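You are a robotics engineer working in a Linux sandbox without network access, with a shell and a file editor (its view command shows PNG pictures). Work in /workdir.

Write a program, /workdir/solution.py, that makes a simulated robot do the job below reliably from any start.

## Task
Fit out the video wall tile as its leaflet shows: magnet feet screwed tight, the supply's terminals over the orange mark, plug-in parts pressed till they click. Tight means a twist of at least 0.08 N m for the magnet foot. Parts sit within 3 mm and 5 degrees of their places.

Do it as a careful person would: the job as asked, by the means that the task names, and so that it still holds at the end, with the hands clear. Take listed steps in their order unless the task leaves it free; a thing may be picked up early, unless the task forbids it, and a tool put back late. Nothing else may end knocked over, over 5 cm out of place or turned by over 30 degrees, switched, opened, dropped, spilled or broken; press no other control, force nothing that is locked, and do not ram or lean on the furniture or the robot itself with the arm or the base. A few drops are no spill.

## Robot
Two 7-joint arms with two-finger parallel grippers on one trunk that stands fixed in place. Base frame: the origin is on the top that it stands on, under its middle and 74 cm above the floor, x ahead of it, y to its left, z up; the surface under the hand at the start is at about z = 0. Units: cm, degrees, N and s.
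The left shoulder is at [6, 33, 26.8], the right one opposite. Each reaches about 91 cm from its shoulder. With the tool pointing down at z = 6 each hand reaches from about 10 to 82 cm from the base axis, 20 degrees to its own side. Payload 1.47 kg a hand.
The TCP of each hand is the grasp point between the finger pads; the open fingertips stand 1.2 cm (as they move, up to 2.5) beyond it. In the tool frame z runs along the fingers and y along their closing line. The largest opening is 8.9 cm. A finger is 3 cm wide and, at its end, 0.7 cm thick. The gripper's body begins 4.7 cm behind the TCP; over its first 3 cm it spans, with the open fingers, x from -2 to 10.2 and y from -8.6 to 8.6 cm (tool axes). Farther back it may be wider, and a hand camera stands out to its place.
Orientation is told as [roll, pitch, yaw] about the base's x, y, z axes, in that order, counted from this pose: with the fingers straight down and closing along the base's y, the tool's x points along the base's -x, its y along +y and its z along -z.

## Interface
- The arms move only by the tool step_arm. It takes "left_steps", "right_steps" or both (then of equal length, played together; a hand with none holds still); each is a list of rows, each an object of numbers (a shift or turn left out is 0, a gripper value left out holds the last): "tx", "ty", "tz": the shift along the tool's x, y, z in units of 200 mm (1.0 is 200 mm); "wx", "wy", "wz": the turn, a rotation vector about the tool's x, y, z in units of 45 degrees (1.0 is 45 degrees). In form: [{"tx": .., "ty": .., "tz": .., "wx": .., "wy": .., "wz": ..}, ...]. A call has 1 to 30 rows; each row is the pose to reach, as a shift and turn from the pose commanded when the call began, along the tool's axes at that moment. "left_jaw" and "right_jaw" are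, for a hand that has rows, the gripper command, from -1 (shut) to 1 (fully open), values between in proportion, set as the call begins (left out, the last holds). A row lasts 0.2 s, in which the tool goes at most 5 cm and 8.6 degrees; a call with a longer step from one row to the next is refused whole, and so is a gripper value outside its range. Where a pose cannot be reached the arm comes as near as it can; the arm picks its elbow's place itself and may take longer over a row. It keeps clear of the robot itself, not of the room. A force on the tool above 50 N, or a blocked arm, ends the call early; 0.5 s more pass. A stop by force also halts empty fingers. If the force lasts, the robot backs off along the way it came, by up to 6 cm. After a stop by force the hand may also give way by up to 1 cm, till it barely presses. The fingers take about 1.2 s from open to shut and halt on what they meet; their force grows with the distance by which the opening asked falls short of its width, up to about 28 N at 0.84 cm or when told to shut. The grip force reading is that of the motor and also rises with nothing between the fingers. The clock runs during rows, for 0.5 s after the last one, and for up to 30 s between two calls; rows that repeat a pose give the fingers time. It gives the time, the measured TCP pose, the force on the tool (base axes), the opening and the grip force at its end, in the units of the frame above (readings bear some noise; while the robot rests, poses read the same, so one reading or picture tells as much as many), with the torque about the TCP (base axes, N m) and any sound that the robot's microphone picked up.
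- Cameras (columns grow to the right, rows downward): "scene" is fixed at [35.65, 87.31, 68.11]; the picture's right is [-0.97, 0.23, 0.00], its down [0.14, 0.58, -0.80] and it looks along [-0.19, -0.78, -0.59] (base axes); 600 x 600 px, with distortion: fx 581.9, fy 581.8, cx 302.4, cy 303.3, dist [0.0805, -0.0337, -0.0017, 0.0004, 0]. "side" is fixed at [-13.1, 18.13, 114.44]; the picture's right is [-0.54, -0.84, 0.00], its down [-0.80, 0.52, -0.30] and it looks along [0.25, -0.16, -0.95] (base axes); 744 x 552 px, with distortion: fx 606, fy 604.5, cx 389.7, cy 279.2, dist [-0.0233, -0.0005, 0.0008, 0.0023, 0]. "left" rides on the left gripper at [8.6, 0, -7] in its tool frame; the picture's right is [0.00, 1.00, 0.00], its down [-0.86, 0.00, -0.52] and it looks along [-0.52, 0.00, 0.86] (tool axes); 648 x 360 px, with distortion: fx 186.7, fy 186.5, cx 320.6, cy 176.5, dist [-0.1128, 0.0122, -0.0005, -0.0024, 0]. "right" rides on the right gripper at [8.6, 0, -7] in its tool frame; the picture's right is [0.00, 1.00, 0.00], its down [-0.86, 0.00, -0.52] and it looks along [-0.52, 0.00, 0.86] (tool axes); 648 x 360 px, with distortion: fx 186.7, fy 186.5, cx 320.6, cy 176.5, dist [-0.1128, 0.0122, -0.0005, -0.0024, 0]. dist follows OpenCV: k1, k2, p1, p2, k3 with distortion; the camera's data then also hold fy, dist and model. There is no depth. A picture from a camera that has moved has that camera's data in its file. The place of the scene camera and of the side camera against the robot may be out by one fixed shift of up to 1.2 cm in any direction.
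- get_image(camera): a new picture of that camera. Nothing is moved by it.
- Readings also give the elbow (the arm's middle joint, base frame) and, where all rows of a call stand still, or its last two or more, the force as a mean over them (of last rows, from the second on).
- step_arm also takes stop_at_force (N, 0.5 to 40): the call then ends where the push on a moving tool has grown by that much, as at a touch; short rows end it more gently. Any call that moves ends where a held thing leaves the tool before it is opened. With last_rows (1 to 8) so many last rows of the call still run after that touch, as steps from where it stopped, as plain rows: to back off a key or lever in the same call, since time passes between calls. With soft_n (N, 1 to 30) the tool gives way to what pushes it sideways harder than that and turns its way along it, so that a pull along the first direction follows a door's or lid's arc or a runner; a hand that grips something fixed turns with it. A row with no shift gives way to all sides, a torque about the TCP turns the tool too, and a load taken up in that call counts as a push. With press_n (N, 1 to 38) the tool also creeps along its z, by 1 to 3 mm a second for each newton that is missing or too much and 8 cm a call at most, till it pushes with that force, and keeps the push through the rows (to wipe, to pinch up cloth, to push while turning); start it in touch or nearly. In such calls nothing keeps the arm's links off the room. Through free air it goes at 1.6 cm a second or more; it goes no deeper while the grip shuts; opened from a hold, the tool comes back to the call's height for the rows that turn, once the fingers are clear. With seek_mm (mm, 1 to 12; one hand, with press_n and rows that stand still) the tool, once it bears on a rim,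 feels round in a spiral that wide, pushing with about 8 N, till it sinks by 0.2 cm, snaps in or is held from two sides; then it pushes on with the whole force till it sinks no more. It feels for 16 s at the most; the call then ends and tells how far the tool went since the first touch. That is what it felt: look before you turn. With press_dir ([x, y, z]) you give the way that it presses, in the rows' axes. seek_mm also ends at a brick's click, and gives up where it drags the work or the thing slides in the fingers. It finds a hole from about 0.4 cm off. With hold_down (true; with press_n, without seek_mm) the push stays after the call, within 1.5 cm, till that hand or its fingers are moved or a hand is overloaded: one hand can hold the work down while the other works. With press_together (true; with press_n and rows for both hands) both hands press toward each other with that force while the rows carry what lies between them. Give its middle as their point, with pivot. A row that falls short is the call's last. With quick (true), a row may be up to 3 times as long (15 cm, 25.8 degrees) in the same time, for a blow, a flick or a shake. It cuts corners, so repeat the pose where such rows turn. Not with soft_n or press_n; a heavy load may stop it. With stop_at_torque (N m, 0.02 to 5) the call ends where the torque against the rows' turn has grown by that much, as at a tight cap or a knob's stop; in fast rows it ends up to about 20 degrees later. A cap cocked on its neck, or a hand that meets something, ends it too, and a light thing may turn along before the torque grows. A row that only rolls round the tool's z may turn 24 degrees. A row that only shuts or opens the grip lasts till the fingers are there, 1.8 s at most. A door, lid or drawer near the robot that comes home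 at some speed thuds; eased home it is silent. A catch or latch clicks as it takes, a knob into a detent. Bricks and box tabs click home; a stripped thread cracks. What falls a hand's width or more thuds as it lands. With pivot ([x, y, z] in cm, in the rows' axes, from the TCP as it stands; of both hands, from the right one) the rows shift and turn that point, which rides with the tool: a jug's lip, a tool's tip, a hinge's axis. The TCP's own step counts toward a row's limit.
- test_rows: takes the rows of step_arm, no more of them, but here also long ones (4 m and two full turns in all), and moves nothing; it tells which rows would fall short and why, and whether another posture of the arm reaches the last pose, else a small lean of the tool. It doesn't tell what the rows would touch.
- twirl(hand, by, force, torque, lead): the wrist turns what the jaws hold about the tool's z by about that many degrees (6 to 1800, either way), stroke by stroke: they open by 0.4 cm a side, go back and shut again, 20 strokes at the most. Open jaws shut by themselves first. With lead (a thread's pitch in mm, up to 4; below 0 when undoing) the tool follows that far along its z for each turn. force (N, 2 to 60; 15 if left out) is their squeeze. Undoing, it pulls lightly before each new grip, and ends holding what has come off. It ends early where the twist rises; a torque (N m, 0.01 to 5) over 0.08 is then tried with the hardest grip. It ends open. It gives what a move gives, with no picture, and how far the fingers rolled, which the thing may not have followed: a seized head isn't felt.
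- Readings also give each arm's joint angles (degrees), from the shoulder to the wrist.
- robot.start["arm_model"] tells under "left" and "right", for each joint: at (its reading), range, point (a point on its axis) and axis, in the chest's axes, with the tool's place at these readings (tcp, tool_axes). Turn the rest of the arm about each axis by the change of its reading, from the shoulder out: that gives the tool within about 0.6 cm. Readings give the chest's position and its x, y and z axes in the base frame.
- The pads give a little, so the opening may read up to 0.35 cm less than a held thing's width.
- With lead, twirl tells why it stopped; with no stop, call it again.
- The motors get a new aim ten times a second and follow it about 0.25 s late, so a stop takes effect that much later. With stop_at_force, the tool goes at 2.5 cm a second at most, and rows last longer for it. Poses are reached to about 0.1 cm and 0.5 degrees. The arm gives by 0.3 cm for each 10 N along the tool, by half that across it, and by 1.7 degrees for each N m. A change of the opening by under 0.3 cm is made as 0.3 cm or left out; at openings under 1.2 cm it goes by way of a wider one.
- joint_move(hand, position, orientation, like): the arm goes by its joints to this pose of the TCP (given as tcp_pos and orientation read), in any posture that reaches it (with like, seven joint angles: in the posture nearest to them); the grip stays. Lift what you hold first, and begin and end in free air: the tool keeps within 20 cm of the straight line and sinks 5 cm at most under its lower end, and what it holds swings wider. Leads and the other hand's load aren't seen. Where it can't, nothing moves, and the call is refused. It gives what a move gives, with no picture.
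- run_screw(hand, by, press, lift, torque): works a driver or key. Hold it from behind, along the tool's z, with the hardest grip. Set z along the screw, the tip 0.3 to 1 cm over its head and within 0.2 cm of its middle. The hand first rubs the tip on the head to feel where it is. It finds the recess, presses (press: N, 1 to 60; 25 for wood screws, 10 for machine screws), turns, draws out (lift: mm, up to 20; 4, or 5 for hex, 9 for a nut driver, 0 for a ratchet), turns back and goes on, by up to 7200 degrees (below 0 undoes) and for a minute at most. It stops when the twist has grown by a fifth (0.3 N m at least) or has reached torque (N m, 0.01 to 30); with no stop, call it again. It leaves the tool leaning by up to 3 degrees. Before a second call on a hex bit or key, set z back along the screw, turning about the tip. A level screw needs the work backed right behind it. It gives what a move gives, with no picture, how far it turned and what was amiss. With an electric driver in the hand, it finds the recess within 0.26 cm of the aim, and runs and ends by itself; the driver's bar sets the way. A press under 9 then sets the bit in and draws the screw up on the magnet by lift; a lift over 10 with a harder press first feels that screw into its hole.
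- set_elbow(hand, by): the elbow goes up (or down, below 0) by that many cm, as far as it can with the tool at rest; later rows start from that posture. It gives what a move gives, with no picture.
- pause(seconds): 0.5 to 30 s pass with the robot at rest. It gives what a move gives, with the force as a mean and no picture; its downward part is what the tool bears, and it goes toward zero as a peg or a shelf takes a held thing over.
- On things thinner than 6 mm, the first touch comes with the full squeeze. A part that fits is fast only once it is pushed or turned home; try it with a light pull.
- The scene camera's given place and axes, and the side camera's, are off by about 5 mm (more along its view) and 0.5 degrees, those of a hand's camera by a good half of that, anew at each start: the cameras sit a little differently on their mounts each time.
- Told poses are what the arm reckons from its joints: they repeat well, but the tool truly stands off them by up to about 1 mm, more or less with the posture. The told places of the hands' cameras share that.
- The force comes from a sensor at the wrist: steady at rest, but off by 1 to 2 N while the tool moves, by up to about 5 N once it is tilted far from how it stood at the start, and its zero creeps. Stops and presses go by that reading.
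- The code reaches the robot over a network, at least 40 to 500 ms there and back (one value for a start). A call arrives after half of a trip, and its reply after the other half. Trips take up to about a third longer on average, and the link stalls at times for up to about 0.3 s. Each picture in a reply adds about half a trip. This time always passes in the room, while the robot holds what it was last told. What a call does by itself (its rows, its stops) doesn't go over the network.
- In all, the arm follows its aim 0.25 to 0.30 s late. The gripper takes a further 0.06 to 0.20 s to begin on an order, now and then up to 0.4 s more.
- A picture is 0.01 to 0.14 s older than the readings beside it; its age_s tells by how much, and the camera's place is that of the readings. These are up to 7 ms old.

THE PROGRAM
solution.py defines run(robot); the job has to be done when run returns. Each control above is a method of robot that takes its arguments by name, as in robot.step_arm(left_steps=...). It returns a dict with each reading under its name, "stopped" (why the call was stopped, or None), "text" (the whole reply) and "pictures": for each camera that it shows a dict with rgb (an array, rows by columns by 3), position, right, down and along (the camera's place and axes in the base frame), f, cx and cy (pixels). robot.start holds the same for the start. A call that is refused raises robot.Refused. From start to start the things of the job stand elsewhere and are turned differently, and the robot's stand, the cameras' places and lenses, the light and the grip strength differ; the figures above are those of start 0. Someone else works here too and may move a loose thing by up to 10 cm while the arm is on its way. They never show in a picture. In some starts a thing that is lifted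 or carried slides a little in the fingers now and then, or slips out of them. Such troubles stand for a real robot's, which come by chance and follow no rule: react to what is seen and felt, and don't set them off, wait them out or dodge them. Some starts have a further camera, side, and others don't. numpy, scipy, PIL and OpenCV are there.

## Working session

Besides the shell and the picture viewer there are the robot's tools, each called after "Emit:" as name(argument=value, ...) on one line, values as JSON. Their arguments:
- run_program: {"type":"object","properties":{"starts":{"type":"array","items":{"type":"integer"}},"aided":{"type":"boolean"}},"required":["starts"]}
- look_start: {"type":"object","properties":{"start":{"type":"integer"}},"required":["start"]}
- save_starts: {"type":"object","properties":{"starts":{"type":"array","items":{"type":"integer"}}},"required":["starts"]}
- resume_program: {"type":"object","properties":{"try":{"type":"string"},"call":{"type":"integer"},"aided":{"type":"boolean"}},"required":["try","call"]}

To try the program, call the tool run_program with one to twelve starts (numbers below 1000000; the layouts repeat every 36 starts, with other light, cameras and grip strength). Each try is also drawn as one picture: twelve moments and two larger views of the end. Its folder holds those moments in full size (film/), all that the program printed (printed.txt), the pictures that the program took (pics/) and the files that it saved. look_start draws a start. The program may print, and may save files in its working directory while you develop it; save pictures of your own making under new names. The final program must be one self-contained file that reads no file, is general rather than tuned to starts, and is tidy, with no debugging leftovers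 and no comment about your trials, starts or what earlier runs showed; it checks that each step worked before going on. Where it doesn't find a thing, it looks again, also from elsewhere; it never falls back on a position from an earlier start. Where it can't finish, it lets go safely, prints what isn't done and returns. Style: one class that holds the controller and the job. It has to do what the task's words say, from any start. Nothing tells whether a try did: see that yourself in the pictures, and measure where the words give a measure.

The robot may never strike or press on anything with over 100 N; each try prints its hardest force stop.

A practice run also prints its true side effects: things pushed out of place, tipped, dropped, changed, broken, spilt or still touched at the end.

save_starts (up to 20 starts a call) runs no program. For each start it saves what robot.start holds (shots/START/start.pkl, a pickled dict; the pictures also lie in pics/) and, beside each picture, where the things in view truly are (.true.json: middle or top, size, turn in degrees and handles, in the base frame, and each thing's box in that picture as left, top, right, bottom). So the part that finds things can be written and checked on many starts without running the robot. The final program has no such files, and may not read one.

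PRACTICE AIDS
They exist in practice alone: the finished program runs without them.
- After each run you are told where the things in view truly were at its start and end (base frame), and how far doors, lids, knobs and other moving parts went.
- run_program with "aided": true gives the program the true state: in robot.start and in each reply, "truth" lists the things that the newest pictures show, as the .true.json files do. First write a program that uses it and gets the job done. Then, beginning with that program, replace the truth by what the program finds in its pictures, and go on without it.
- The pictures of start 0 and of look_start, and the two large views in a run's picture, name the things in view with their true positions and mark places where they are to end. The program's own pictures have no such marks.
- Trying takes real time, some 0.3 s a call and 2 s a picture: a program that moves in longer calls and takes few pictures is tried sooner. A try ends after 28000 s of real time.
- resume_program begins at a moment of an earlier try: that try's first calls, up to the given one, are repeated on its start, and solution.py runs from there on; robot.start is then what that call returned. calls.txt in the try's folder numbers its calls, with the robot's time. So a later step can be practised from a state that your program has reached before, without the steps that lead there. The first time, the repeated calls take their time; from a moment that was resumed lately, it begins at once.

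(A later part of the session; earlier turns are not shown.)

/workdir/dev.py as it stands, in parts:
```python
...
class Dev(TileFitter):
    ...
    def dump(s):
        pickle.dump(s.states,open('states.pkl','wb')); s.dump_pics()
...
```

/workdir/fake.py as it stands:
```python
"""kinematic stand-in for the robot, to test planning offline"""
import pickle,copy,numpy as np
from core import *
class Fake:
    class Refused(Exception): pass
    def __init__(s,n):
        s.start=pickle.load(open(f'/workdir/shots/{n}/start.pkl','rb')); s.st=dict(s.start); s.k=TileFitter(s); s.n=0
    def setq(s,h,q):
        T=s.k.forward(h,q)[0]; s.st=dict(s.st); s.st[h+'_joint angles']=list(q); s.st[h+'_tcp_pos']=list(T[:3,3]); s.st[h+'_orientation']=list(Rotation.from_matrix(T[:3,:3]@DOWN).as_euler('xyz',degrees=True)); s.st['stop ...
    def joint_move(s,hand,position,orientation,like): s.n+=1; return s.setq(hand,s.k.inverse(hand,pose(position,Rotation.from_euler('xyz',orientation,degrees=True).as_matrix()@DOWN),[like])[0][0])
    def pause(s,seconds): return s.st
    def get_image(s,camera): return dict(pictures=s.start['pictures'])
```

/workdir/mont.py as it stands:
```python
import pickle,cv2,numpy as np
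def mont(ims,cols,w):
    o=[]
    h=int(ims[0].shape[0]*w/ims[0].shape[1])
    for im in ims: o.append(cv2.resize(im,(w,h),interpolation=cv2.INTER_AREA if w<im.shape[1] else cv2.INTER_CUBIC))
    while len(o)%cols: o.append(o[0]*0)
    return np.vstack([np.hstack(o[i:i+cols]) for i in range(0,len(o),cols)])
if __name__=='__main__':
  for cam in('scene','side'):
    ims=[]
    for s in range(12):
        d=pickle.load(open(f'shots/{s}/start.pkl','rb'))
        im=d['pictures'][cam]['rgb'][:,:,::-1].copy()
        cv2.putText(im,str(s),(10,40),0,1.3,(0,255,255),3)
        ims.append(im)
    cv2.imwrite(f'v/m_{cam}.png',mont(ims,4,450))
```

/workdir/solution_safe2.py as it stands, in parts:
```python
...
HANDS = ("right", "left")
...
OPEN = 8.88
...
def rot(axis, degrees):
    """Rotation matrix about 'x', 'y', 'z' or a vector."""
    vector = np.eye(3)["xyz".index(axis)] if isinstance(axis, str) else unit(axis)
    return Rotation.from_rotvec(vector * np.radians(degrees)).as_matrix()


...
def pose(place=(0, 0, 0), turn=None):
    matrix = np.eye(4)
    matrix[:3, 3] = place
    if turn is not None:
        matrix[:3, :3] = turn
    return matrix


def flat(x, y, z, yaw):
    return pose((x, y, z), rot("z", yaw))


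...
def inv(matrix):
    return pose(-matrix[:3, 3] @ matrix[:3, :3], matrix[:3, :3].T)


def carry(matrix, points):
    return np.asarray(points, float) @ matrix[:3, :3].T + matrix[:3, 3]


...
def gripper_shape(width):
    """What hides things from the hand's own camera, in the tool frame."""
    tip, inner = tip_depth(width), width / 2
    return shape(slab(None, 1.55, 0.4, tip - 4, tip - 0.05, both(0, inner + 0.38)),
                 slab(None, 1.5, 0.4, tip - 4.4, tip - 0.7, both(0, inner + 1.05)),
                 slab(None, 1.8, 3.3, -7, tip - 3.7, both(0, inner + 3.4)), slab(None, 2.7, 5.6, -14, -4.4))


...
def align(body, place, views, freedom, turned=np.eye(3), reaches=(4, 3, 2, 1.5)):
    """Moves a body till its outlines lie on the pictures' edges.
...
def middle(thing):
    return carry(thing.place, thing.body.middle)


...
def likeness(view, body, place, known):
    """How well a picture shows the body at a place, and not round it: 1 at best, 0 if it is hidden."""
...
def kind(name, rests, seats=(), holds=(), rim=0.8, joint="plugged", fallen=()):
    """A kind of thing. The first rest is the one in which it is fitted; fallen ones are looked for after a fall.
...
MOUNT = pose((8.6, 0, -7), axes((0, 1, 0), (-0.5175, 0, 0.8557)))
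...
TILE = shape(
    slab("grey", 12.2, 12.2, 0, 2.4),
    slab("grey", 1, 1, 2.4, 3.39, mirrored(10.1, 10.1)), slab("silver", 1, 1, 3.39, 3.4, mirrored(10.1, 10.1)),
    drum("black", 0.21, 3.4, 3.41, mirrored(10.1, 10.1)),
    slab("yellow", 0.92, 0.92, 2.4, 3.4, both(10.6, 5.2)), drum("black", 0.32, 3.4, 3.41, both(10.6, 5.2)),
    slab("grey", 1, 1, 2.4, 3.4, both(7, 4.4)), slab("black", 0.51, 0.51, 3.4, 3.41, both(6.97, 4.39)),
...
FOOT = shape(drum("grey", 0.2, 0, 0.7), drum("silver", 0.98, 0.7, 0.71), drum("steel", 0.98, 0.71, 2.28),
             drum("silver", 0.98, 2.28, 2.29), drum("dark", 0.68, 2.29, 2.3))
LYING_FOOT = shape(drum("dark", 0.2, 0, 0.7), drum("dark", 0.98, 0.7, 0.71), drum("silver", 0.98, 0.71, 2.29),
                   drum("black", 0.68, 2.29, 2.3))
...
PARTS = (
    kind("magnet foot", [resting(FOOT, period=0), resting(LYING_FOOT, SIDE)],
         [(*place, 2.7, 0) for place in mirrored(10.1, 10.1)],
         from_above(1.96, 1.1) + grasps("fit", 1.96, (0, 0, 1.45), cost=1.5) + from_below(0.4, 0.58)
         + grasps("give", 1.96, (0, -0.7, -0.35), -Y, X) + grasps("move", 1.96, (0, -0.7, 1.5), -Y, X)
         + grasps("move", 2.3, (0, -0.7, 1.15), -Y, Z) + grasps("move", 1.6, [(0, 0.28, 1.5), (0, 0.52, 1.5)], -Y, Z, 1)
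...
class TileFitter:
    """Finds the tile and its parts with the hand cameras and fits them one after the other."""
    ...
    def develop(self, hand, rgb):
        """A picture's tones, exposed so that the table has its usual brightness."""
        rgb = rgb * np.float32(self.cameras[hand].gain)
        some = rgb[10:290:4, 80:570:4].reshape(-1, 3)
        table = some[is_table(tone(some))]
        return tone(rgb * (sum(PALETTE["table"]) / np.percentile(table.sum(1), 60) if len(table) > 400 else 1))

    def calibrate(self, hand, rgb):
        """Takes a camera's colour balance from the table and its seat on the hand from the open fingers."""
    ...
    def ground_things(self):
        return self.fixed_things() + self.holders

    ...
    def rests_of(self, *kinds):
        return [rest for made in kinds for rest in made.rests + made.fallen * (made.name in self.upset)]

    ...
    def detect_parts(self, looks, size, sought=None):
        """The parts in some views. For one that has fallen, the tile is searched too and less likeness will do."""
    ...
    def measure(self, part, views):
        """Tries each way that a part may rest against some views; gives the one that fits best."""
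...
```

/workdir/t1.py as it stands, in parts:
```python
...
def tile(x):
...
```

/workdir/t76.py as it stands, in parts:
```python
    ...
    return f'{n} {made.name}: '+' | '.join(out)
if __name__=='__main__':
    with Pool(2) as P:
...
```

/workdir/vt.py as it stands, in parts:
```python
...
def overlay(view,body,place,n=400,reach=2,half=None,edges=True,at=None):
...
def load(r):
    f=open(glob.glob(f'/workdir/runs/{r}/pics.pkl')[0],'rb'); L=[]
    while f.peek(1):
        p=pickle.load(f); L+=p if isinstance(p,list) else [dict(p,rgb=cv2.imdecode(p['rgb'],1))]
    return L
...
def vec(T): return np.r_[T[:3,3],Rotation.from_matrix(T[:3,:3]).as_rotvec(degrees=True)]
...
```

```bash
cd /workdir; export OMP_NUM_THREADS=1 OPENBLAS_NUM_THREADS=1; cat > cl.py <<'E'
"""pictures of a clean run, with their times"""
import json,glob,numpy as np,cv2
def pics(run):
    T=[(int(l.split()[0]),float(l.split()[1])) for l in open(f'/workdir/runs/{run}/calls.txt') if 'get_image' in l]
    F=sorted([f for f in glob.glob(f'/workdir/runs/{run}/pics/*.json') if not f.split('/')[-1].startswith('000_')],key=lambda f:int(f.split('/')[-1].split('_')[0]))
    assert len(T)==len(F),(len(T),len(F))
    return [dict(json.load(open(f)),t=t,call=n,file=f[:-4]+'png',cam=f.split('_')[-1][:-5]) for (n,t),f in zip(T,F)]
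E
python3 - <<'E'
from cl import *
P=pics('084_start221'); pt=np.array([45.5,-24,4.1])
for i,p in enumerate(P):
    a=np.array(p['along']); c=np.array(p['position']); dn=np.array(p['down']); r=a-0.36*dn; hit=c-r*(c[2]-1)/r[2]
    if p['t']<70 or 700<p['t']<1720: print(i,p['t'],p['cam'][0],np.round(c),np.round(hit[:2]),'d',round(np.linalg.norm(c-pt)),'<<<' if np.linalg.norm(hit[:2]-pt[:2])<6 else '')
E
```

```text
0 0.1 r [ 32. -22.  38.] [ 40. -22.] d 37 
1 0.4 l [44.  8. 43.] [52.  8.] d 50 
2 7.6 l [ 30. -16.  44.] [ 32. -15.] d 44 
3 12.8 l [ 33. -21.  32.] [ 32. -19.] d 31 
4 16.8 l [ 40. -28.  30.] [ 40. -26.] d 27 
5 20.1 l [ 41. -13.  30.] [ 40. -12.] d 29 
6 24.0 l [59. 18. 30.] [58. 17.] d 51 
7 27.2 l [36. 18. 30.] [35. 17.] d 50 
8 30.8 l [13. 18. 30.] [12. 17.] d 59 
9 35.2 l [13. -8. 30.] [12. -7.] d 45 
10 44.0 l [ 28. -21.  23.] [ 12. -31.] d 26 
11 55.4 r [ 10. -56.  30.] [ 11. -55.] d 55 
12 58.5 r [ 34. -57.  30.] [ 34. -55.] d 43 
13 61.8 r [ 58. -57.  30.] [ 57. -55.] d 44 
35 738.0 l [ 40. -27.  30.] [ 39. -26.] d 27 
36 742.7 l [ 41. -13.  30.] [ 40. -12.] d 29 
37 754.5 r [ 58. -57.  30.] [ 57. -55.] d 44 
38 759.0 r [ 34. -57.  30.] [ 34. -55.] d 43 
39 772.0 l [ 28. -21.  23.] [ 12. -31.] d 26 
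40 794.1 l [13. -9. 30.] [12. -7.] d 45 
41 799.6 l [59. 18. 30.] [58. 17.] d 51 
42 804.1 l [36. 18. 30.] [35. 17.] d 50 
43 814.3 r [ 10. -56.  30.] [ 11. -55.] d 55 
44 824.4 l [13. 18. 30.] [12. 17.] d 59 
45 829.9 l [ 47. -25.  22.] [ 45. -24.] d 18 <<<
46 837.1 l [ 51. -15.  17.] [ 45. -26.] d 16 <<<
47 845.0 l [ 18. -13.  20.] [ 18. -12.] d 33 
48 850.4 l [ 29. -12.  14.] [ 18. -12.] d 23 
49 863.6 l [  9. -14.  17.] [ 12. -13.] d 40 
50 891.0 l [ 35. -29.  17.] [ 32. -29.] d 17 
51 1080.1 l [ 27. -11.  25.] [ 28. -11.] d 30 
52 1087.2 l [19. -5. 19.] [ 32. -13.] d 36 
53 1095.7 l [23. -5. 21.] [24. -4.] d 34 
54 1101.0 l [ 31. -14.  19.] [25. -6.] d 23 
55 1110.8 l [ 23. -18.  21.] [ 23. -17.] d 29 
56 1115.4 l [ 34. -14.  20.] [ 24. -15.] d 22 
57 1123.1 l [ 53. -18.  20.] [ 53. -17.] d 19 
58 1130.8 l [ 42. -15.  14.] [ 53. -15.] d 14 
59 1139.4 l [ 54. -14.  20.] [ 53. -13.] d 20 
60 1148.4 l [ 42. -13.  14.] [ 53. -13.] d 15 
61 1162.4 l [ 40. -27.  30.] [ 39. -26.] d 27 
62 1167.2 l [ 41. -13.  30.] [ 40. -12.] d 29 
63 1173.1 l [13. -8. 30.] [12. -7.] d 45 
64 1182.2 l [ 28. -21.  23.] [ 12. -31.] d 26 
65 1203.3 l [36. 18. 30.] [35. 17.] d 50 
66 1213.3 r [ 34. -57.  30.] [ 34. -55.] d 43 
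67 1217.6 r [ 58. -57.  30.] [ 57. -55.] d 44 
68 1226.4 l [59. 18. 30.] [58. 17.] d 51 
69 1231.1 l [13. 18. 30.] [12. 17.] d 59 
70 1241.5 r [ 10. -56.  30.] [ 11. -55.] d 55 
71 1245.6 r [ 47. -25.  22.] [ 46. -25.] d 18 <<<
72 1252.2 r [ 55. -30.  17.] [ 44. -24.] d 17 <<<
73 1258.8 r [ 46. -23.  23.] [ 45. -22.] d 19 <<<
74 1264.9 r [ 55. -28.  17.] [ 43. -21.] d 16 <<<
75 1272.4 r [54. -5. 20.] [53. -5.] d 26 
76 1278.0 r [53.  3. 16.] [53. -5.] d 30 
77 1283.6 r [54.  1. 20.] [53.  1.] d 31 
78 1289.8 r [49.  7. 16.] [53.  1.] d 34 
79 1295.5 r [ 54. -11.  20.] [ 53. -11.] d 22 
80 1302.1 r [57. -1. 16.] [53. -8.] d 28 
81 1308.5 r [ 42. -26.  30.] [ 42. -24.] d 26 <<<
82 1312.1 r [ 41. -13.  30.] [ 40. -12.] d 28 
83 1316.2 r [65. 17. 30.] [64. 17.] d 53 
84 1320.2 r [29. 17. 30.] [29. 15.] d 51 
85 1327.9 r [ 9. 22. 30.] [10. 22.] d 64 
86 1332.5 r [15. -6. 29.] [ 8. -2.] d 43 
87 1335.8 r [ 22. -16.  27.] [ 15. -27.] d 33 
88 1340.5 r [ 18. -54.  30.] [ 16. -55.] d 48 
89 1344.0 r [ 35. -50.  30.] [ 34. -51.] d 38 
90 1347.5 r [ 62. -59.  30.] [ 61. -60.] d 47 
91 1381.0 r [ 30. -44.  22.] [ 29. -45.] d 31 
92 1387.0 r [ 42. -46.  20.] [ 35. -50.] d 27 
93 1394.1 r [51.  5. 20.] [50.  4.] d 34 
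94 1401.7 r [40.  7. 18.] [48.  4.] d 34 
95 1411.1 r [ 61. -46.  18.] [ 54. -41.] d 30 
96 1416.7 r [ 51. -39.  20.] [ 50. -40.] d 22 
97 1425.8 r [56.  3. 20.] [54.  3.] d 33 
98 1432.2 r [50. 13. 16.] [50.  6.] d 40 
99 1453.5 l [ 40. -27.  30.] [ 39. -26.] d 27 
100 1457.9 l [ 41. -13.  30.] [ 40. -12.] d 29 
101 1462.4 l [13. -8. 30.] [12. -7.] d 45 
102 1472.3 l [ 28. -21.  23.] [ 12. -31.] d 26 
103 1493.2 l [36. 18. 30.] [35. 17.] d 50 
104 1503.5 r [ 34. -57.  30.] [ 34. -55.] d 43 
105 1507.8 r [ 58. -57.  30.] [ 57. -55.] d 44 
106 1518.4 l [59. 18. 30.] [58. 17.] d 51 
107 1523.4 l [13. 18. 30.] [12. 17.] d 59 
108 1534.4 r [ 10. -56.  30.] [ 11. -55.] d 55 
109 1538.8 r [ 47. -25.  22.] [ 46. -24.] d 18 <<<
110 1546.3 r [ 55. -30.  17.] [ 44. -24.] d 17 <<<
111 1554.8 r [ 27. -29.  25.] [ 27. -27.] d 28 
112 1561.9 r [ 33. -37.  19.] [ 25. -24.] d 24 
113 1569.2 r [40.  1. 21.] [39.  1.] d 31 
114 1577.0 r [31. 10. 17.] [34.  4.] d 39 
115 1583.5 r [ 44. -57.  20.] [ 43. -57.] d 37 
116 1588.8 r [ 48. -68.  19.] [ 45. -61.] d 46 
117 1594.3 r [ 38. -66.  19.] [ 46. -62.] d 45 
118 1603.8 r [43.  1. 20.] [42.  0.] d 30 
119 1611.9 r [52. -4. 17.] [46. -4.] d 25 
120 1618.3 r [ 47. -23.  30.] [ 45. -22.] d 26 <<<
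121 1621.5 r [ 37. -12.  30.] [ 35. -12.] d 30 
122 1625.4 r [60. 16. 30.] [59. 15.] d 50 
123 1629.0 r [37. 11. 30.] [36. 10.] d 45 
124 1637.1 r [20. 19. 30.] [19. 17.] d 56 
125 1641.6 r [15. -5. 30.] [14. -6.] d 44 
126 1646.5 r [ 27. -45.  23.] [ 11. -36.] d 34 
127 1651.3 r [ 14. -50.  30.] [ 16. -49.] d 48 
128 1655.0 r [ 28. -52.  30.] [ 29. -50.] d 42 
129 1658.4 r [ 54. -52.  30.] [ 54. -51.] d 39 
130 1691.1 r [ 54. -39.  20.] [ 53. -38.] d 24 
131 1699.7 r [ 44. -44.  14.] [ 53. -38.] d 22 
132 1705.9 r [ 30. -50.  20.] [ 31. -49.] d 34 
133 1712.0 r [ 26. -58.  14.] [ 31. -49.] d 41 
134 1717.0 r [ 36. -58.  14.] [ 31. -49.] d 37 
```

```bash
cd /workdir; export OMP_NUM_THREADS=1 OPENBLAS_NUM_THREADS=1; cat > t91.py <<'E'
from vt import *
from fake import Fake
from cl import pics
def setup(run='084_start221',n=221):
    P=pics(run); k=TileFitter(Fake(n%36))
    def tool(p): return pose(p['position'],Rotation.from_matrix(np.array([p['right'],p['down'],p['along']]).T).as_matrix())@inv(MOUNT)
    def rgb(p): return cv2.GaussianBlur(np.float32(cv2.imread(p['file'])[...,::-1]),(0,0),.5)
    for h in HANDS:
        Q=[p for p in P[2:] if p['cam']==h]; p=Q[0]
        k.cameras[h].optics=dict(focal=np.array([p['f'],p['fy']]),centre=np.array([p['cx'],p['cy']]),lens=p['dist'],size=np.array([648,360]))
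        for p in Q[:8] if h=='left' else Q[:3]: k.calibrate(h,rgb(p))
    def view(i):
        p=P[i]; h=p['cam']; T=tool(p); v=Record(hand=h,tool=T,camera=T@k.cameras[h].mount,screens=[(gripper_shape(OPEN),T)],balls=np.zeros((0,4)),**k.cameras[h].optics)
        v.rgb=rgb(p); v.tones=k.develop(h,v.rgb); return v
    k.tile,s=align(TILE,flat(36.5,-19,0,0),[view(3)],(1,1,0,0,0,6),reaches=(8,6,4,3,2,1.5)); k.leaflet=k.tile@pose((15.9,0,0))
    return k,view
if __name__=='__main__':
    k,view=setup(); print(vec(k.tile)); made=PARTS[0]; k.upset=[made.name]
    k.fitted=[Record(kind=made,body=made.body,seat=s,place=k.tile@s) for s in made.seats if np.linalg.norm((k.tile@s)[:2,3]-(46.6,-29.1))>1]
    ims=[]
    for pair in ((45,46),(71,72),(73,74),(109,110)):
        V=[view(i) for i in pair]
        finds=k.detect_parts([(V[0],np.array([45.5,-24,4]))],30,made)
        print(pair,[(f.kind.name[:6],made.rests.index(f.rest) if any(f.rest is r for r in made.rests) else 'f',middle(f),round(f.like,2)) for f in finds if np.linalg.norm(middle(f)[:2]-(45.5,-24))<8 and f.kind is made])
        for ri,rest in enumerate(k.rests_of(made)[:2]):
            part=Record(kind=made,rest=rest,body=rest.body,place=flat(45.5,-24,2.4,0)@rest.pose,like=1)
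            t=time.time(); f=k.measure(part,V); print('  ',ri,round(f.score,2),[f.rest is r for r in k.rests_of(made)].index(True),f.tilted,carry(f.place,FOOT.middle),f.place[:3,2],round(time.time()-t,1))
        # brute force
        best=[]
        for yaw in range(0,360,30):
            for tilt in (110,125,140,155):
                R=rot('z',yaw)@rot('y',tilt); T=pose(np.array([45.5,-24,4.1])-R@FOOT.middle,R)
                for body in (FOOT,LYING_FOOT):
                    T2,s=align(body,T,V,(.4,.4,.4,10,10,0),R,(7,5,3,2,1.5)); l=np.mean([likeness(v,body,T2,k.ground_things()) for v in V]); best.append((s+l,s,l,body is FOOT,T2))
        best.sort(key=lambda b:-b[0])
        for b in best[:3]: print('   brute',np.round(b[:4],2),carry(b[4],FOOT.middle),b[4][:3,2])
        for v in V: v.rgb=np.uint8(v.rgb); ims.append(overlay(v,FOOT,best[0][4],350,half=28))
    cv2.imwrite('v/a.png',np.vstack([np.hstack(ims[:4]),np.hstack(ims[4:])]))
E
python3 t91.py
```

```text
[ 36.64 -19.04   0.     0.     0.    -0.1 ]
(45, 46) [('magnet', 0, array([ 49.6 , -26.8 ,   2.15]), 0.4)]Traceback (most recent call last):
  File "/workdir/t91.py", line 27, in <module>
    t=time.time(); f=k.measure(part,V); print('  ',ri,round(f.score,2),[f.rest is r for r in k.rests_of(made)].index(True),f.tilted,carry(f.place,FOOT.middle),f.place[:3,2],round(time.time()-t,1))
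                     ~~~~~~~~~^^^^^^^^
  File "/workdir/core.py", line 1404, in measure
    self.note("measured", [best.rest is r for r in self.rests_of(part.kind)].index(True), carry(best.place, best.rest.body.middle), np.sort([t.score for t in trials])[::-1][:3], "TILTED" * best.tilted, np.degrees(np.arccos(best.place[2, 2].clip(-1, 1))))
    ^^^^^^^^^
AttributeError: 'TileFitter' object has no attribute 'note'. Did you mean: 'route'?
```

```bash
cd /workdir; export OMP_NUM_THREADS=1 OPENBLAS_NUM_THREADS=1; sed -i 's/P=pics(run); k=TileFitter(Fake(n%36))/P=pics(run); k=TileFitter(Fake(n%36)); k.note=lambda *a:0/' t91.py; python3 t91.py
```

```text
[ 36.64 -19.04   0.     0.     0.    -0.1 ]
(45, 46) [('magnet', 0, array([ 49.6 , -26.8 ,   2.15]), 0.4)]
   0 0.66 1 True [ 46.31 -23.7    5.14] [-0.53 -0.48 -0.7 ] 4.9
   1 0.77 1 True [ 45.51 -23.52   4.29] [-0.19 -0.66 -0.73] 3.1
   brute [0.85 0.44 0.4  0.  ] [ 45.53 -23.48   4.38] [-0.2  -0.65 -0.73]
   brute [0.82 0.42 0.4  0.  ] [ 45.51 -23.5    4.33] [-0.17 -0.64 -0.75]
   brute [0.82 0.42 0.4  0.  ] [ 45.52 -23.52   4.32] [-0.2  -0.68 -0.71]
(71, 72) [('magnet', 0, array([ 49.55, -26.87,   2.15]), 0.39), ('magnet', 0, array([ 39.42, -28.59,   4.3 ]), 0.38), ('magnet', 0, array([ 44.98, -22.7 ,   4.55]), 0.37), ('magnet', 0, array([ 41.12, -24.45,   3.55]), 0.33)]
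   0 0.26 1 False [ 45.29 -23.87   6.51] [-0.04 -1.    0.  ] 5.0
   1 0.27 1 False [ 45.26 -23.76   5.46] [-0.08 -1.    0.  ] 3.1
   brute [0.86 0.39 0.47 0.  ] [ 44.81 -23.69   3.6 ] [ 0.8  -0.29 -0.52]
   brute [0.81 0.37 0.43 1.  ] [ 45.24 -23.82   3.93] [-0.43  0.44 -0.79]
   brute [0.8  0.36 0.44 0.  ] [ 44.84 -23.82   3.73] [ 0.89 -0.12 -0.43]
(73, 74) [('magnet', 0, array([ 40.79, -24.19,   3.55]), 0.39), ('magnet', 0, array([ 49.52, -26.77,   2.15]), 0.39), ('magnet', 0, array([ 43.56, -23.39,   4.56]), 0.37)]
   0 0.25 1 True [ 45.32 -23.26   7.16] [-0.04 -0.65 -0.76] 4.7
   1 0.77 1 True [ 45.26 -23.53   4.48] [ 0.03 -0.66 -0.75] 3.1
   brute [0.89 0.47 0.42 1.  ] [ 45.27 -24.01   4.15] [-0.69  0.1  -0.72]
   brute [0.89 0.46 0.43 1.  ] [ 45.27 -23.9    3.99] [-0.5   0.35 -0.79]
   brute [0.89 0.48 0.41 1.  ] [ 45.28 -24.06   4.09] [-0.66  0.01 -0.75]
(109, 110) [('magnet', 0, array([ 49.63, -26.86,   2.15]), 0.38), ('magnet', 0, array([ 44.87, -22.64,   3.55]), 0.37)]
   0 0.23 1 False [ 45.35 -23.87   6.58] [-0.04 -1.    0.  ] 4.1
   1 0.66 2 True [ 45.67 -24.05   4.55] [-0.45  0.32 -0.83] 2.0
   brute [0.86 0.42 0.44 1.  ] [ 45.29 -23.83   3.96] [-0.42  0.44 -0.79]
   brute [0.83 0.45 0.38 1.  ] [ 45.3  -24.03   4.08] [-0.68  0.05 -0.73]
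   brute [0.83 0.45 0.38 1.  ] [ 45.29 -24.03   4.09] [-0.69  0.05 -0.73]
```

View /workdir/v/a.png

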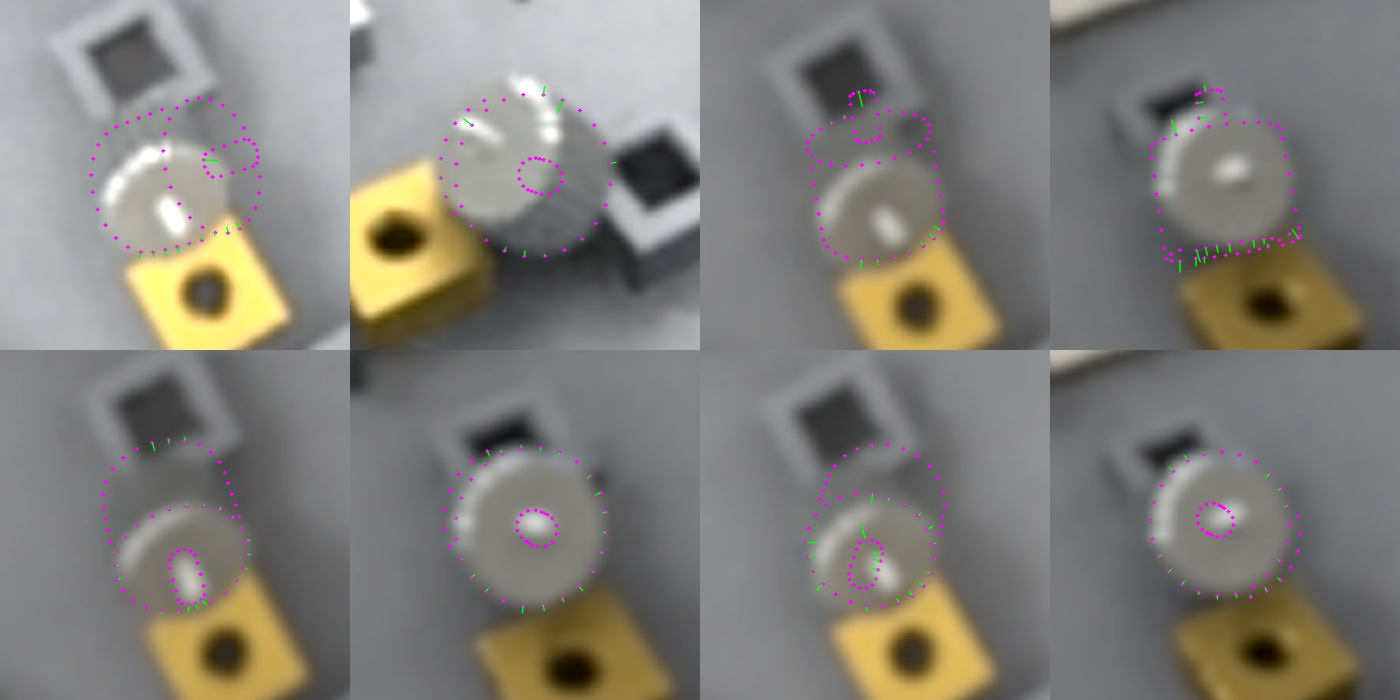

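```bash
cd /workdir; grep -n "self.note" src/h_find.py | cut -c1-260; sed -n '/^\[822\]/,/^\[1470\]/p' runs/083_start210/log.txt | grep -vE "^\[[0-9]+\] (pic|--)" | cut -c1-230 | head -90; ls -d runs/07[0-9]* runs/08* | sed 's/_.*//' | uniq -c | tr '\n' ' '; df -h . | tail -1
```

```text
124:        self.note("traced", *[(*middle(find).round(1), find.like) for find in traced])
211:        self.note("measured", [best.rest is r for r in self.rests_of(part.kind)].index(True), carry(best.place, best.rest.body.middle), np.sort([t.score for t in trials])[::-1][:3], "TILTED" * best.tilted, np.degrees(np.arccos(best.place[2, 2].clip(-1, 1))
[822]   LOST in joint_move [array([ 37.81, -38.56,  10.4 ]), array([23.01, 62.43, 38.79])] None None
[822] magnet foot: it slipped out of the fingers
[886] traced [ 28.1 -30.1   4.3   0.8] [ 35.9  -32.     3.5    0.73]
[886] magnet foot: it had to be searched for
[899] measured 3 [ 28.17 -30.04   7.11] [0.25 0.24 0.22]  42.0
[899] magnet foot: it is not where it was thought to be
[916] measured 1 [ 35.77 -32.54   4.88] [0.42 0.39 0.37]  90.0
[916] magnet foot: it is not where it was thought to be
[933] measured 1 [ 54.79 -19.49   1.06] [0.57 0.55 0.52]  90.0
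[933] magnet foot: it is not where it was thought to be
[973] magnet foot: it had to be searched for
[1014] measured 1 [ 44.47 -25.99   4.1 ] [0.64 0.64 0.63] TILTED 91.95
[1014] magnet foot: it is not where it was thought to be
[1028] measured 1 [ 20.01 -81.37   1.86] [0.53 0.53 0.52] TILTED 77.87
[1028] magnet foot: it is not where it was thought to be
[1045] measured 3 [ 50.26 -13.66   0.99] [0.49 0.42 0.39]  42.0
[1045] magnet foot: it is not where it was thought to be
[1058] measured 1 [ 23.63 -46.82   0.97] [0.23 0.23 0.22] TILTED 80.79
[1058] magnet foot: it is not where it was thought to be
[1072] measured 3 [ 47.2  -24.17   1.33] [0.49 0.49 0.43] TILTED 70.19
[1072] magnet foot: it is not where it was thought to be
[1139] traced [ 45.1  -19.8    1.2    0.72] [ 28.3  -30.1    4.3    0.65]
[1139] magnet foot: it had to be searched for
[1148] measured 3 [ 44.81 -19.58   1.  ] [0.26 0.26 0.25] TILTED 57.1
[1148] magnet foot: it is not where it was thought to be
[1163] measured 1 [ 27.45 -30.26   4.09] [0.46 0.46 0.45] TILTED 135.15
[1163] magnet foot: it is not where it was thought to be
[1178] measured 1 [ 27.13 -31.68   3.14] [0.68 0.64 0.64]  90.0
[1178] magnet foot: it is not where it was thought to be
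[1190] measured 0 [47.09 -7.75  2.8 ] [0.37 0.29 0.28] TILTED 26.83
[1190] magnet foot: it is not where it was thought to be
[1204] measured 1 [ 22.99 -39.05   2.6 ] [0.58 0.57 0.56] TILTED 94.75
[1204] magnet foot: it is not where it was thought to be
[1241] magnet foot: it had to be searched for
[1282] measured 1 [ 33.96 -31.39   3.56] [1.06 1.06 1.05] TILTED 102.95
[1288] measured 1 [ 34.7  -31.01   3.26] [0.97 0.97 0.96] TILTED 86.98
[1303] take left move 1.6 3.1 [0.03 0.99] 0.62 0.71 2.58
[1313] road 11 [86. 86. 85. 84. 85. 87. 88. 88. 89. 90.] [6. 6. 6. 6. 6. 6. 5. 4. 4. 7.] [6. 6. 6. 6. 6. 6. 6. 5. 4. 4. 4.]
[1344] measured 2 [16.11 -6.09  1.15] [1.16 1.06 1.  ]  180.0
[1350] measured 2 [16.11 -6.07  1.15] [1.14 1.   1.  ]  180.0
[1361] take left give 0.4 1.9 [0.23 0.  ] 0.74 0.41 0.06
[1366] width 0.0
[1368] stuck [-0.06 -0.05 -0.15] 0.22 [-0.2  0.9  4.8] 1.91 None
[1369] magnet foot: the fingers did not get hold of it
[1380] measured 1 [ 44.35 -27.05   4.84] [0.72 0.7  0.7 ] TILTED 73.02
[1387] measured 1 [ 44.74 -26.9    5.35] [0.63 0.63 0.59] TILTED 117.01
[1387] magnet foot: it is not where it was thought to be
[1400] measured 3 [44.54 -4.58  0.99] [0.73 0.63 0.62]  42.0
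[1406] measured 3 [44.59 -4.72  1.71] [0.62 0.59 0.58]  42.0
[1406] magnet foot: it is not where it was thought to be
[1418] measured 0 [ 47.39 -16.64   1.75] [0.48 0.45 0.45]  0.0
[1418] magnet foot: it is not where it was thought to be
[1431] measured 3 [ 50.64 -16.78   1.34] [0.6  0.59 0.47] TILTED 62.58
[1431] magnet foot: it is not where it was thought to be
[1467] traced [16.9  -5.8   1.    1.46] [ 20.4  -27.3    1.     0.59]
[1467] magnet foot: it had to be searched for
[1477] measured 1 [17.   -6.    0.96] [1.62 1.62 1.39]  90.0
[1492] take left give 1.96 3.46 [0.15 0.76] 0.75 0.69 0.17
[1506] road 4 [92. 77. 60.] [6. 6. 9.] [5. 6. 6. 6.]
[1517] TRUE left [-0.08  0.07 -0.  ] tilt 63 60.0
[1519] TRUE left [-0.09  0.07 -0.  ] tilt 63 60.0
[1519] meet [0.1  0.19] [-0.07  0.02  0.07] 3.0 [ 22.93 -15.38  10.42]
[1534] road 7 [60. 60. 60. 60. 60. 60.  0.] [ 8. 10. 10.  9.  9.  9.  9.] [5. 6. 8. 8. 7. 7. 7.]
[1549] TRUE right [-0.03  0.05 -0.02] tilt 3 0.4
[1549] in hand [-0.06 -0.03] 3.63 0.46 0.47
[1554] rim -0.02
[1559] probe [0. 0.] [-0.03  0.02] 0.22 0.22
[1708] turned 2134.0 the twist at the wrist rose to the torque asked for 
[1708] at [-0.04 -0.02  0.07]
[1710] magnet foot fitted
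[1719] measured 0 [  4.12 -51.14   0.85] [1.43 1.15 1.15]  0.0
[1730] take right move 3.48 4.98 [0.14 0.34] 0.8 0.83 2.03
[1744] refused right [ 45.33 -51.12  19.06] [ 22.3 -27.7 -49.8 148.1 109.7 -25.2 -43.9] 35.87
[1770] measured 0 [15.99 -5.92  0.85] [1.22 1.01 0.99]  0.0
[1777] measured 0 [16.01 -5.89  0.85] [1.23 0.99 0.85]  0.0
[1786] take right fit 4.6 6.1 [0.06 0.23] 0.7 0.66 1.18
[1797]   LOST in step_arm [array([16.1 , -5.92,  5.93]), array([23.09, 62.37, 38.84])] None None
[1797] hub board: it slipped out of the fingers
[1806] traced [15.7  -6.    0.8   1.68]
[1806] hub board: it had to be searched for
[1815] measured 0 [16.02 -5.79  0.85] [1.27 0.98 0.87]  0.0
[1820] measured 0 [16.04 -5.77  0.85] [1.26 0.95 0.82]  0.0
[1830] take right fit 4.6 6.1 [0.11 0.21] 0.7 0.74 1.15
[1853] TRUE right [-0.06  0.04  0.01] tilt 0 0.1
[1853] in hand [0.05 0.01] -0.67 0.52 0.5
[1859] rim -0.12
[1868] probe [0. 0.] [ 0.15 -0.03] 0.02 0.37
[1870] push [-4.2 -1.  22.1] snap 0.19 [-0.03  0.01] 3
[1871] at [-0.07  0.01  0.04]
[1874] hub board fitted
      1 runs/070       1 runs/071      12 runs/072       1 runs/073      12 runs/074       1 runs/075       1 runs/076       1 runs/077       1 runs/078      12 runs/079       1 runs/080       1 runs/081      12 runs/082      12 runs/083      12 runs/084 /dev/vda        252G   17G   65G  20% /
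```

```bash
cd /workdir; export OMP_NUM_THREADS=1 OPENBLAS_NUM_THREADS=1; nproc; ls runs/*/pics.pkl | wc -l; cat > t92.py <<'E'
import pickle,glob,numpy as np,sys
from multiprocessing import Pool
def one(f):
    out=[]
    try:
        F=open(f,'rb'); i=-1
        while F.peek(1):
            p=pickle.load(F); i+=1
            if isinstance(p,list) or p.get('tile') is None or not p.get('truth') or p['tag'] not in('examine','take'): continue
            for t in p['truth']:
                if t['name']!='magnet foot': continue
                c=np.array(t['centre']); l=(c-p['tile'][:3,3])@p['tile'][:3,:3]
                if max(abs(l[:2]))<13.5 and np.linalg.norm(abs(l[:2])-10.1)>0.5 and c[2]<5.5 and np.linalg.norm(p['position']-c)<26:
                    d=c-p['position']; x=d@p['right']/(d@p['along']); y=d@p['down']/(d@p['along'])
                    if abs(x)<.6 and -.75<y<.2: out.append((f.split('/')[1],i,p['rd']['time'],p['tag'],c,t.get('tilt'),t,p))
    except Exception as e: print(f,e)
    return out
if __name__=='__main__':
    R=sum(Pool(4).map(one,sorted(glob.glob('runs/0[3-8]*/pics.pkl'))),[])
    pickle.dump(R,open('ontile.pkl','wb'))
    G={}
    for r in R: G.setdefault((r[0],tuple(np.round(r[4]))),[]).append(r)
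    for g,v in G.items(): print(g[0],v[0][4],v[0][5],[int(r[2]) for r in v][:8])
    print(R[0][6])
E
time python3 t92.py
```

```text
1
197
041_start45 [ 20.7 -41.8   3.4] 90 [658, 667, 681, 850]
041_start46 [29.4 12.1  3.6] 180 [170, 188, 601, 623, 636, 644, 659, 1054]
041_start48 [28.   8.9  3.3] 42 [114, 122, 132, 1076, 1094, 1102]
041_start51 [20.8 -6.8  3.4] 90 [153, 163, 174, 245, 514, 523, 534, 548]
041_start51 [28.5 -4.9  3.6] 180 [548, 557, 566, 579]
042_start51 [21.7 -3.6  4.2] 27 [632, 641, 651, 686]
042_start80 [39.2 -4.9  3.4] 90 [1283, 1293, 1300, 1321, 1446, 1456, 1464, 1485]
042_start80 [36.1 -6.5  3.4] 90 [1721, 1729, 1747, 1860, 1868, 2022, 2032, 2039]
043_start45 [ 21.4 -26.3   3.6] 180 [462, 471, 489]
045_start121 [ 30.5 -18.6   3.4] 90 [920, 925, 930, 946]
053_start135 [26.9 -6.4  3.4] 90 [1233, 1240, 1249, 1286, 1419, 1426, 1462]
053_start141 [34.9  4.4  3.4] 39 [642, 649, 659, 674, 905, 911, 1078, 1085]
060_start149 [ 39.2 -27.8   3.4] 90 [909, 917, 931, 938, 960]
066_start0 [30.1  3.5  3.4] 90 [711, 717, 723, 734]
066_start9 [ 28.8 -36.8   3.4] 90 [1133, 1139, 1148, 1161, 1167, 1188, 1198, 1205]
072_start164 [36.2  2.7  3.4] 90 [500, 508]
072_start164 [37.6  4.8  3.4] 90 [976, 984, 991, 1006]
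083_start210 [ 34.8 -31.    3.4] 90 [891, 899, 909, 916, 1013, 1155, 1163, 1171]
{'name': 'magnet foot', 'centre': [20.7, -41.8, 3.4], 'size': [2.0, 2.0, 2.3], 'yaw': -155.0, 'tilt': 90, 'foot_top_z': [2.0, 4.8]}
real	0m5.299s
user	0m2.588s
sys	0m4.013s
```

```bash
cd /workdir; export OMP_NUM_THREADS=1 OPENBLAS_NUM_THREADS=1; cat > t93.py <<'E'
import pickle,numpy as np,cv2
R=pickle.load(open('ontile.pkl','rb')); G={}
for r in R: G.setdefault((r[0],tuple(np.round(r[4]))),[]).append(r)
out=[]
for g,v in G.items():
    v=sorted(v,key=lambda r:np.linalg.norm(r[4]-r[7]['position']))
    v=[r for r in v if r[3]=='examine']
    for r in [v[0],v[len(v)//2],v[-1]]:
        p=r[7]; im=cv2.imdecode(p['rgb'],1)[...,::-1]; d=r[4]-p['position']; c=np.array([d@p['right'],d@p['down'],d@p['along']])
        u=cv2.projectPoints(c[None],np.zeros(3),np.zeros(3),np.array([[p['f'],0,p['cx']],[0,p['fy'],p['cy']],[0,0,1]]),np.array(p['dist']))[0][0,0]
        x,y=int(np.clip(u[0]-27,0,594)),int(np.clip(u[1]-27,0,306)); o=cv2.resize(im[y:y+54,x:x+54],None,fx=3,fy=3,interpolation=cv2.INTER_CUBIC); cv2.putText(o,f'{g[0][:3]}_{g[0][9:]} {r[5]}',(2,12),0,.4,(0,0,255),1); out.append(o)
cv2.imwrite('v/a.png',np.vstack([np.hstack(out[i:i+9]) for i in range(0,54,9)]))
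E
python3 t93.py
```

```text
(no output)
```

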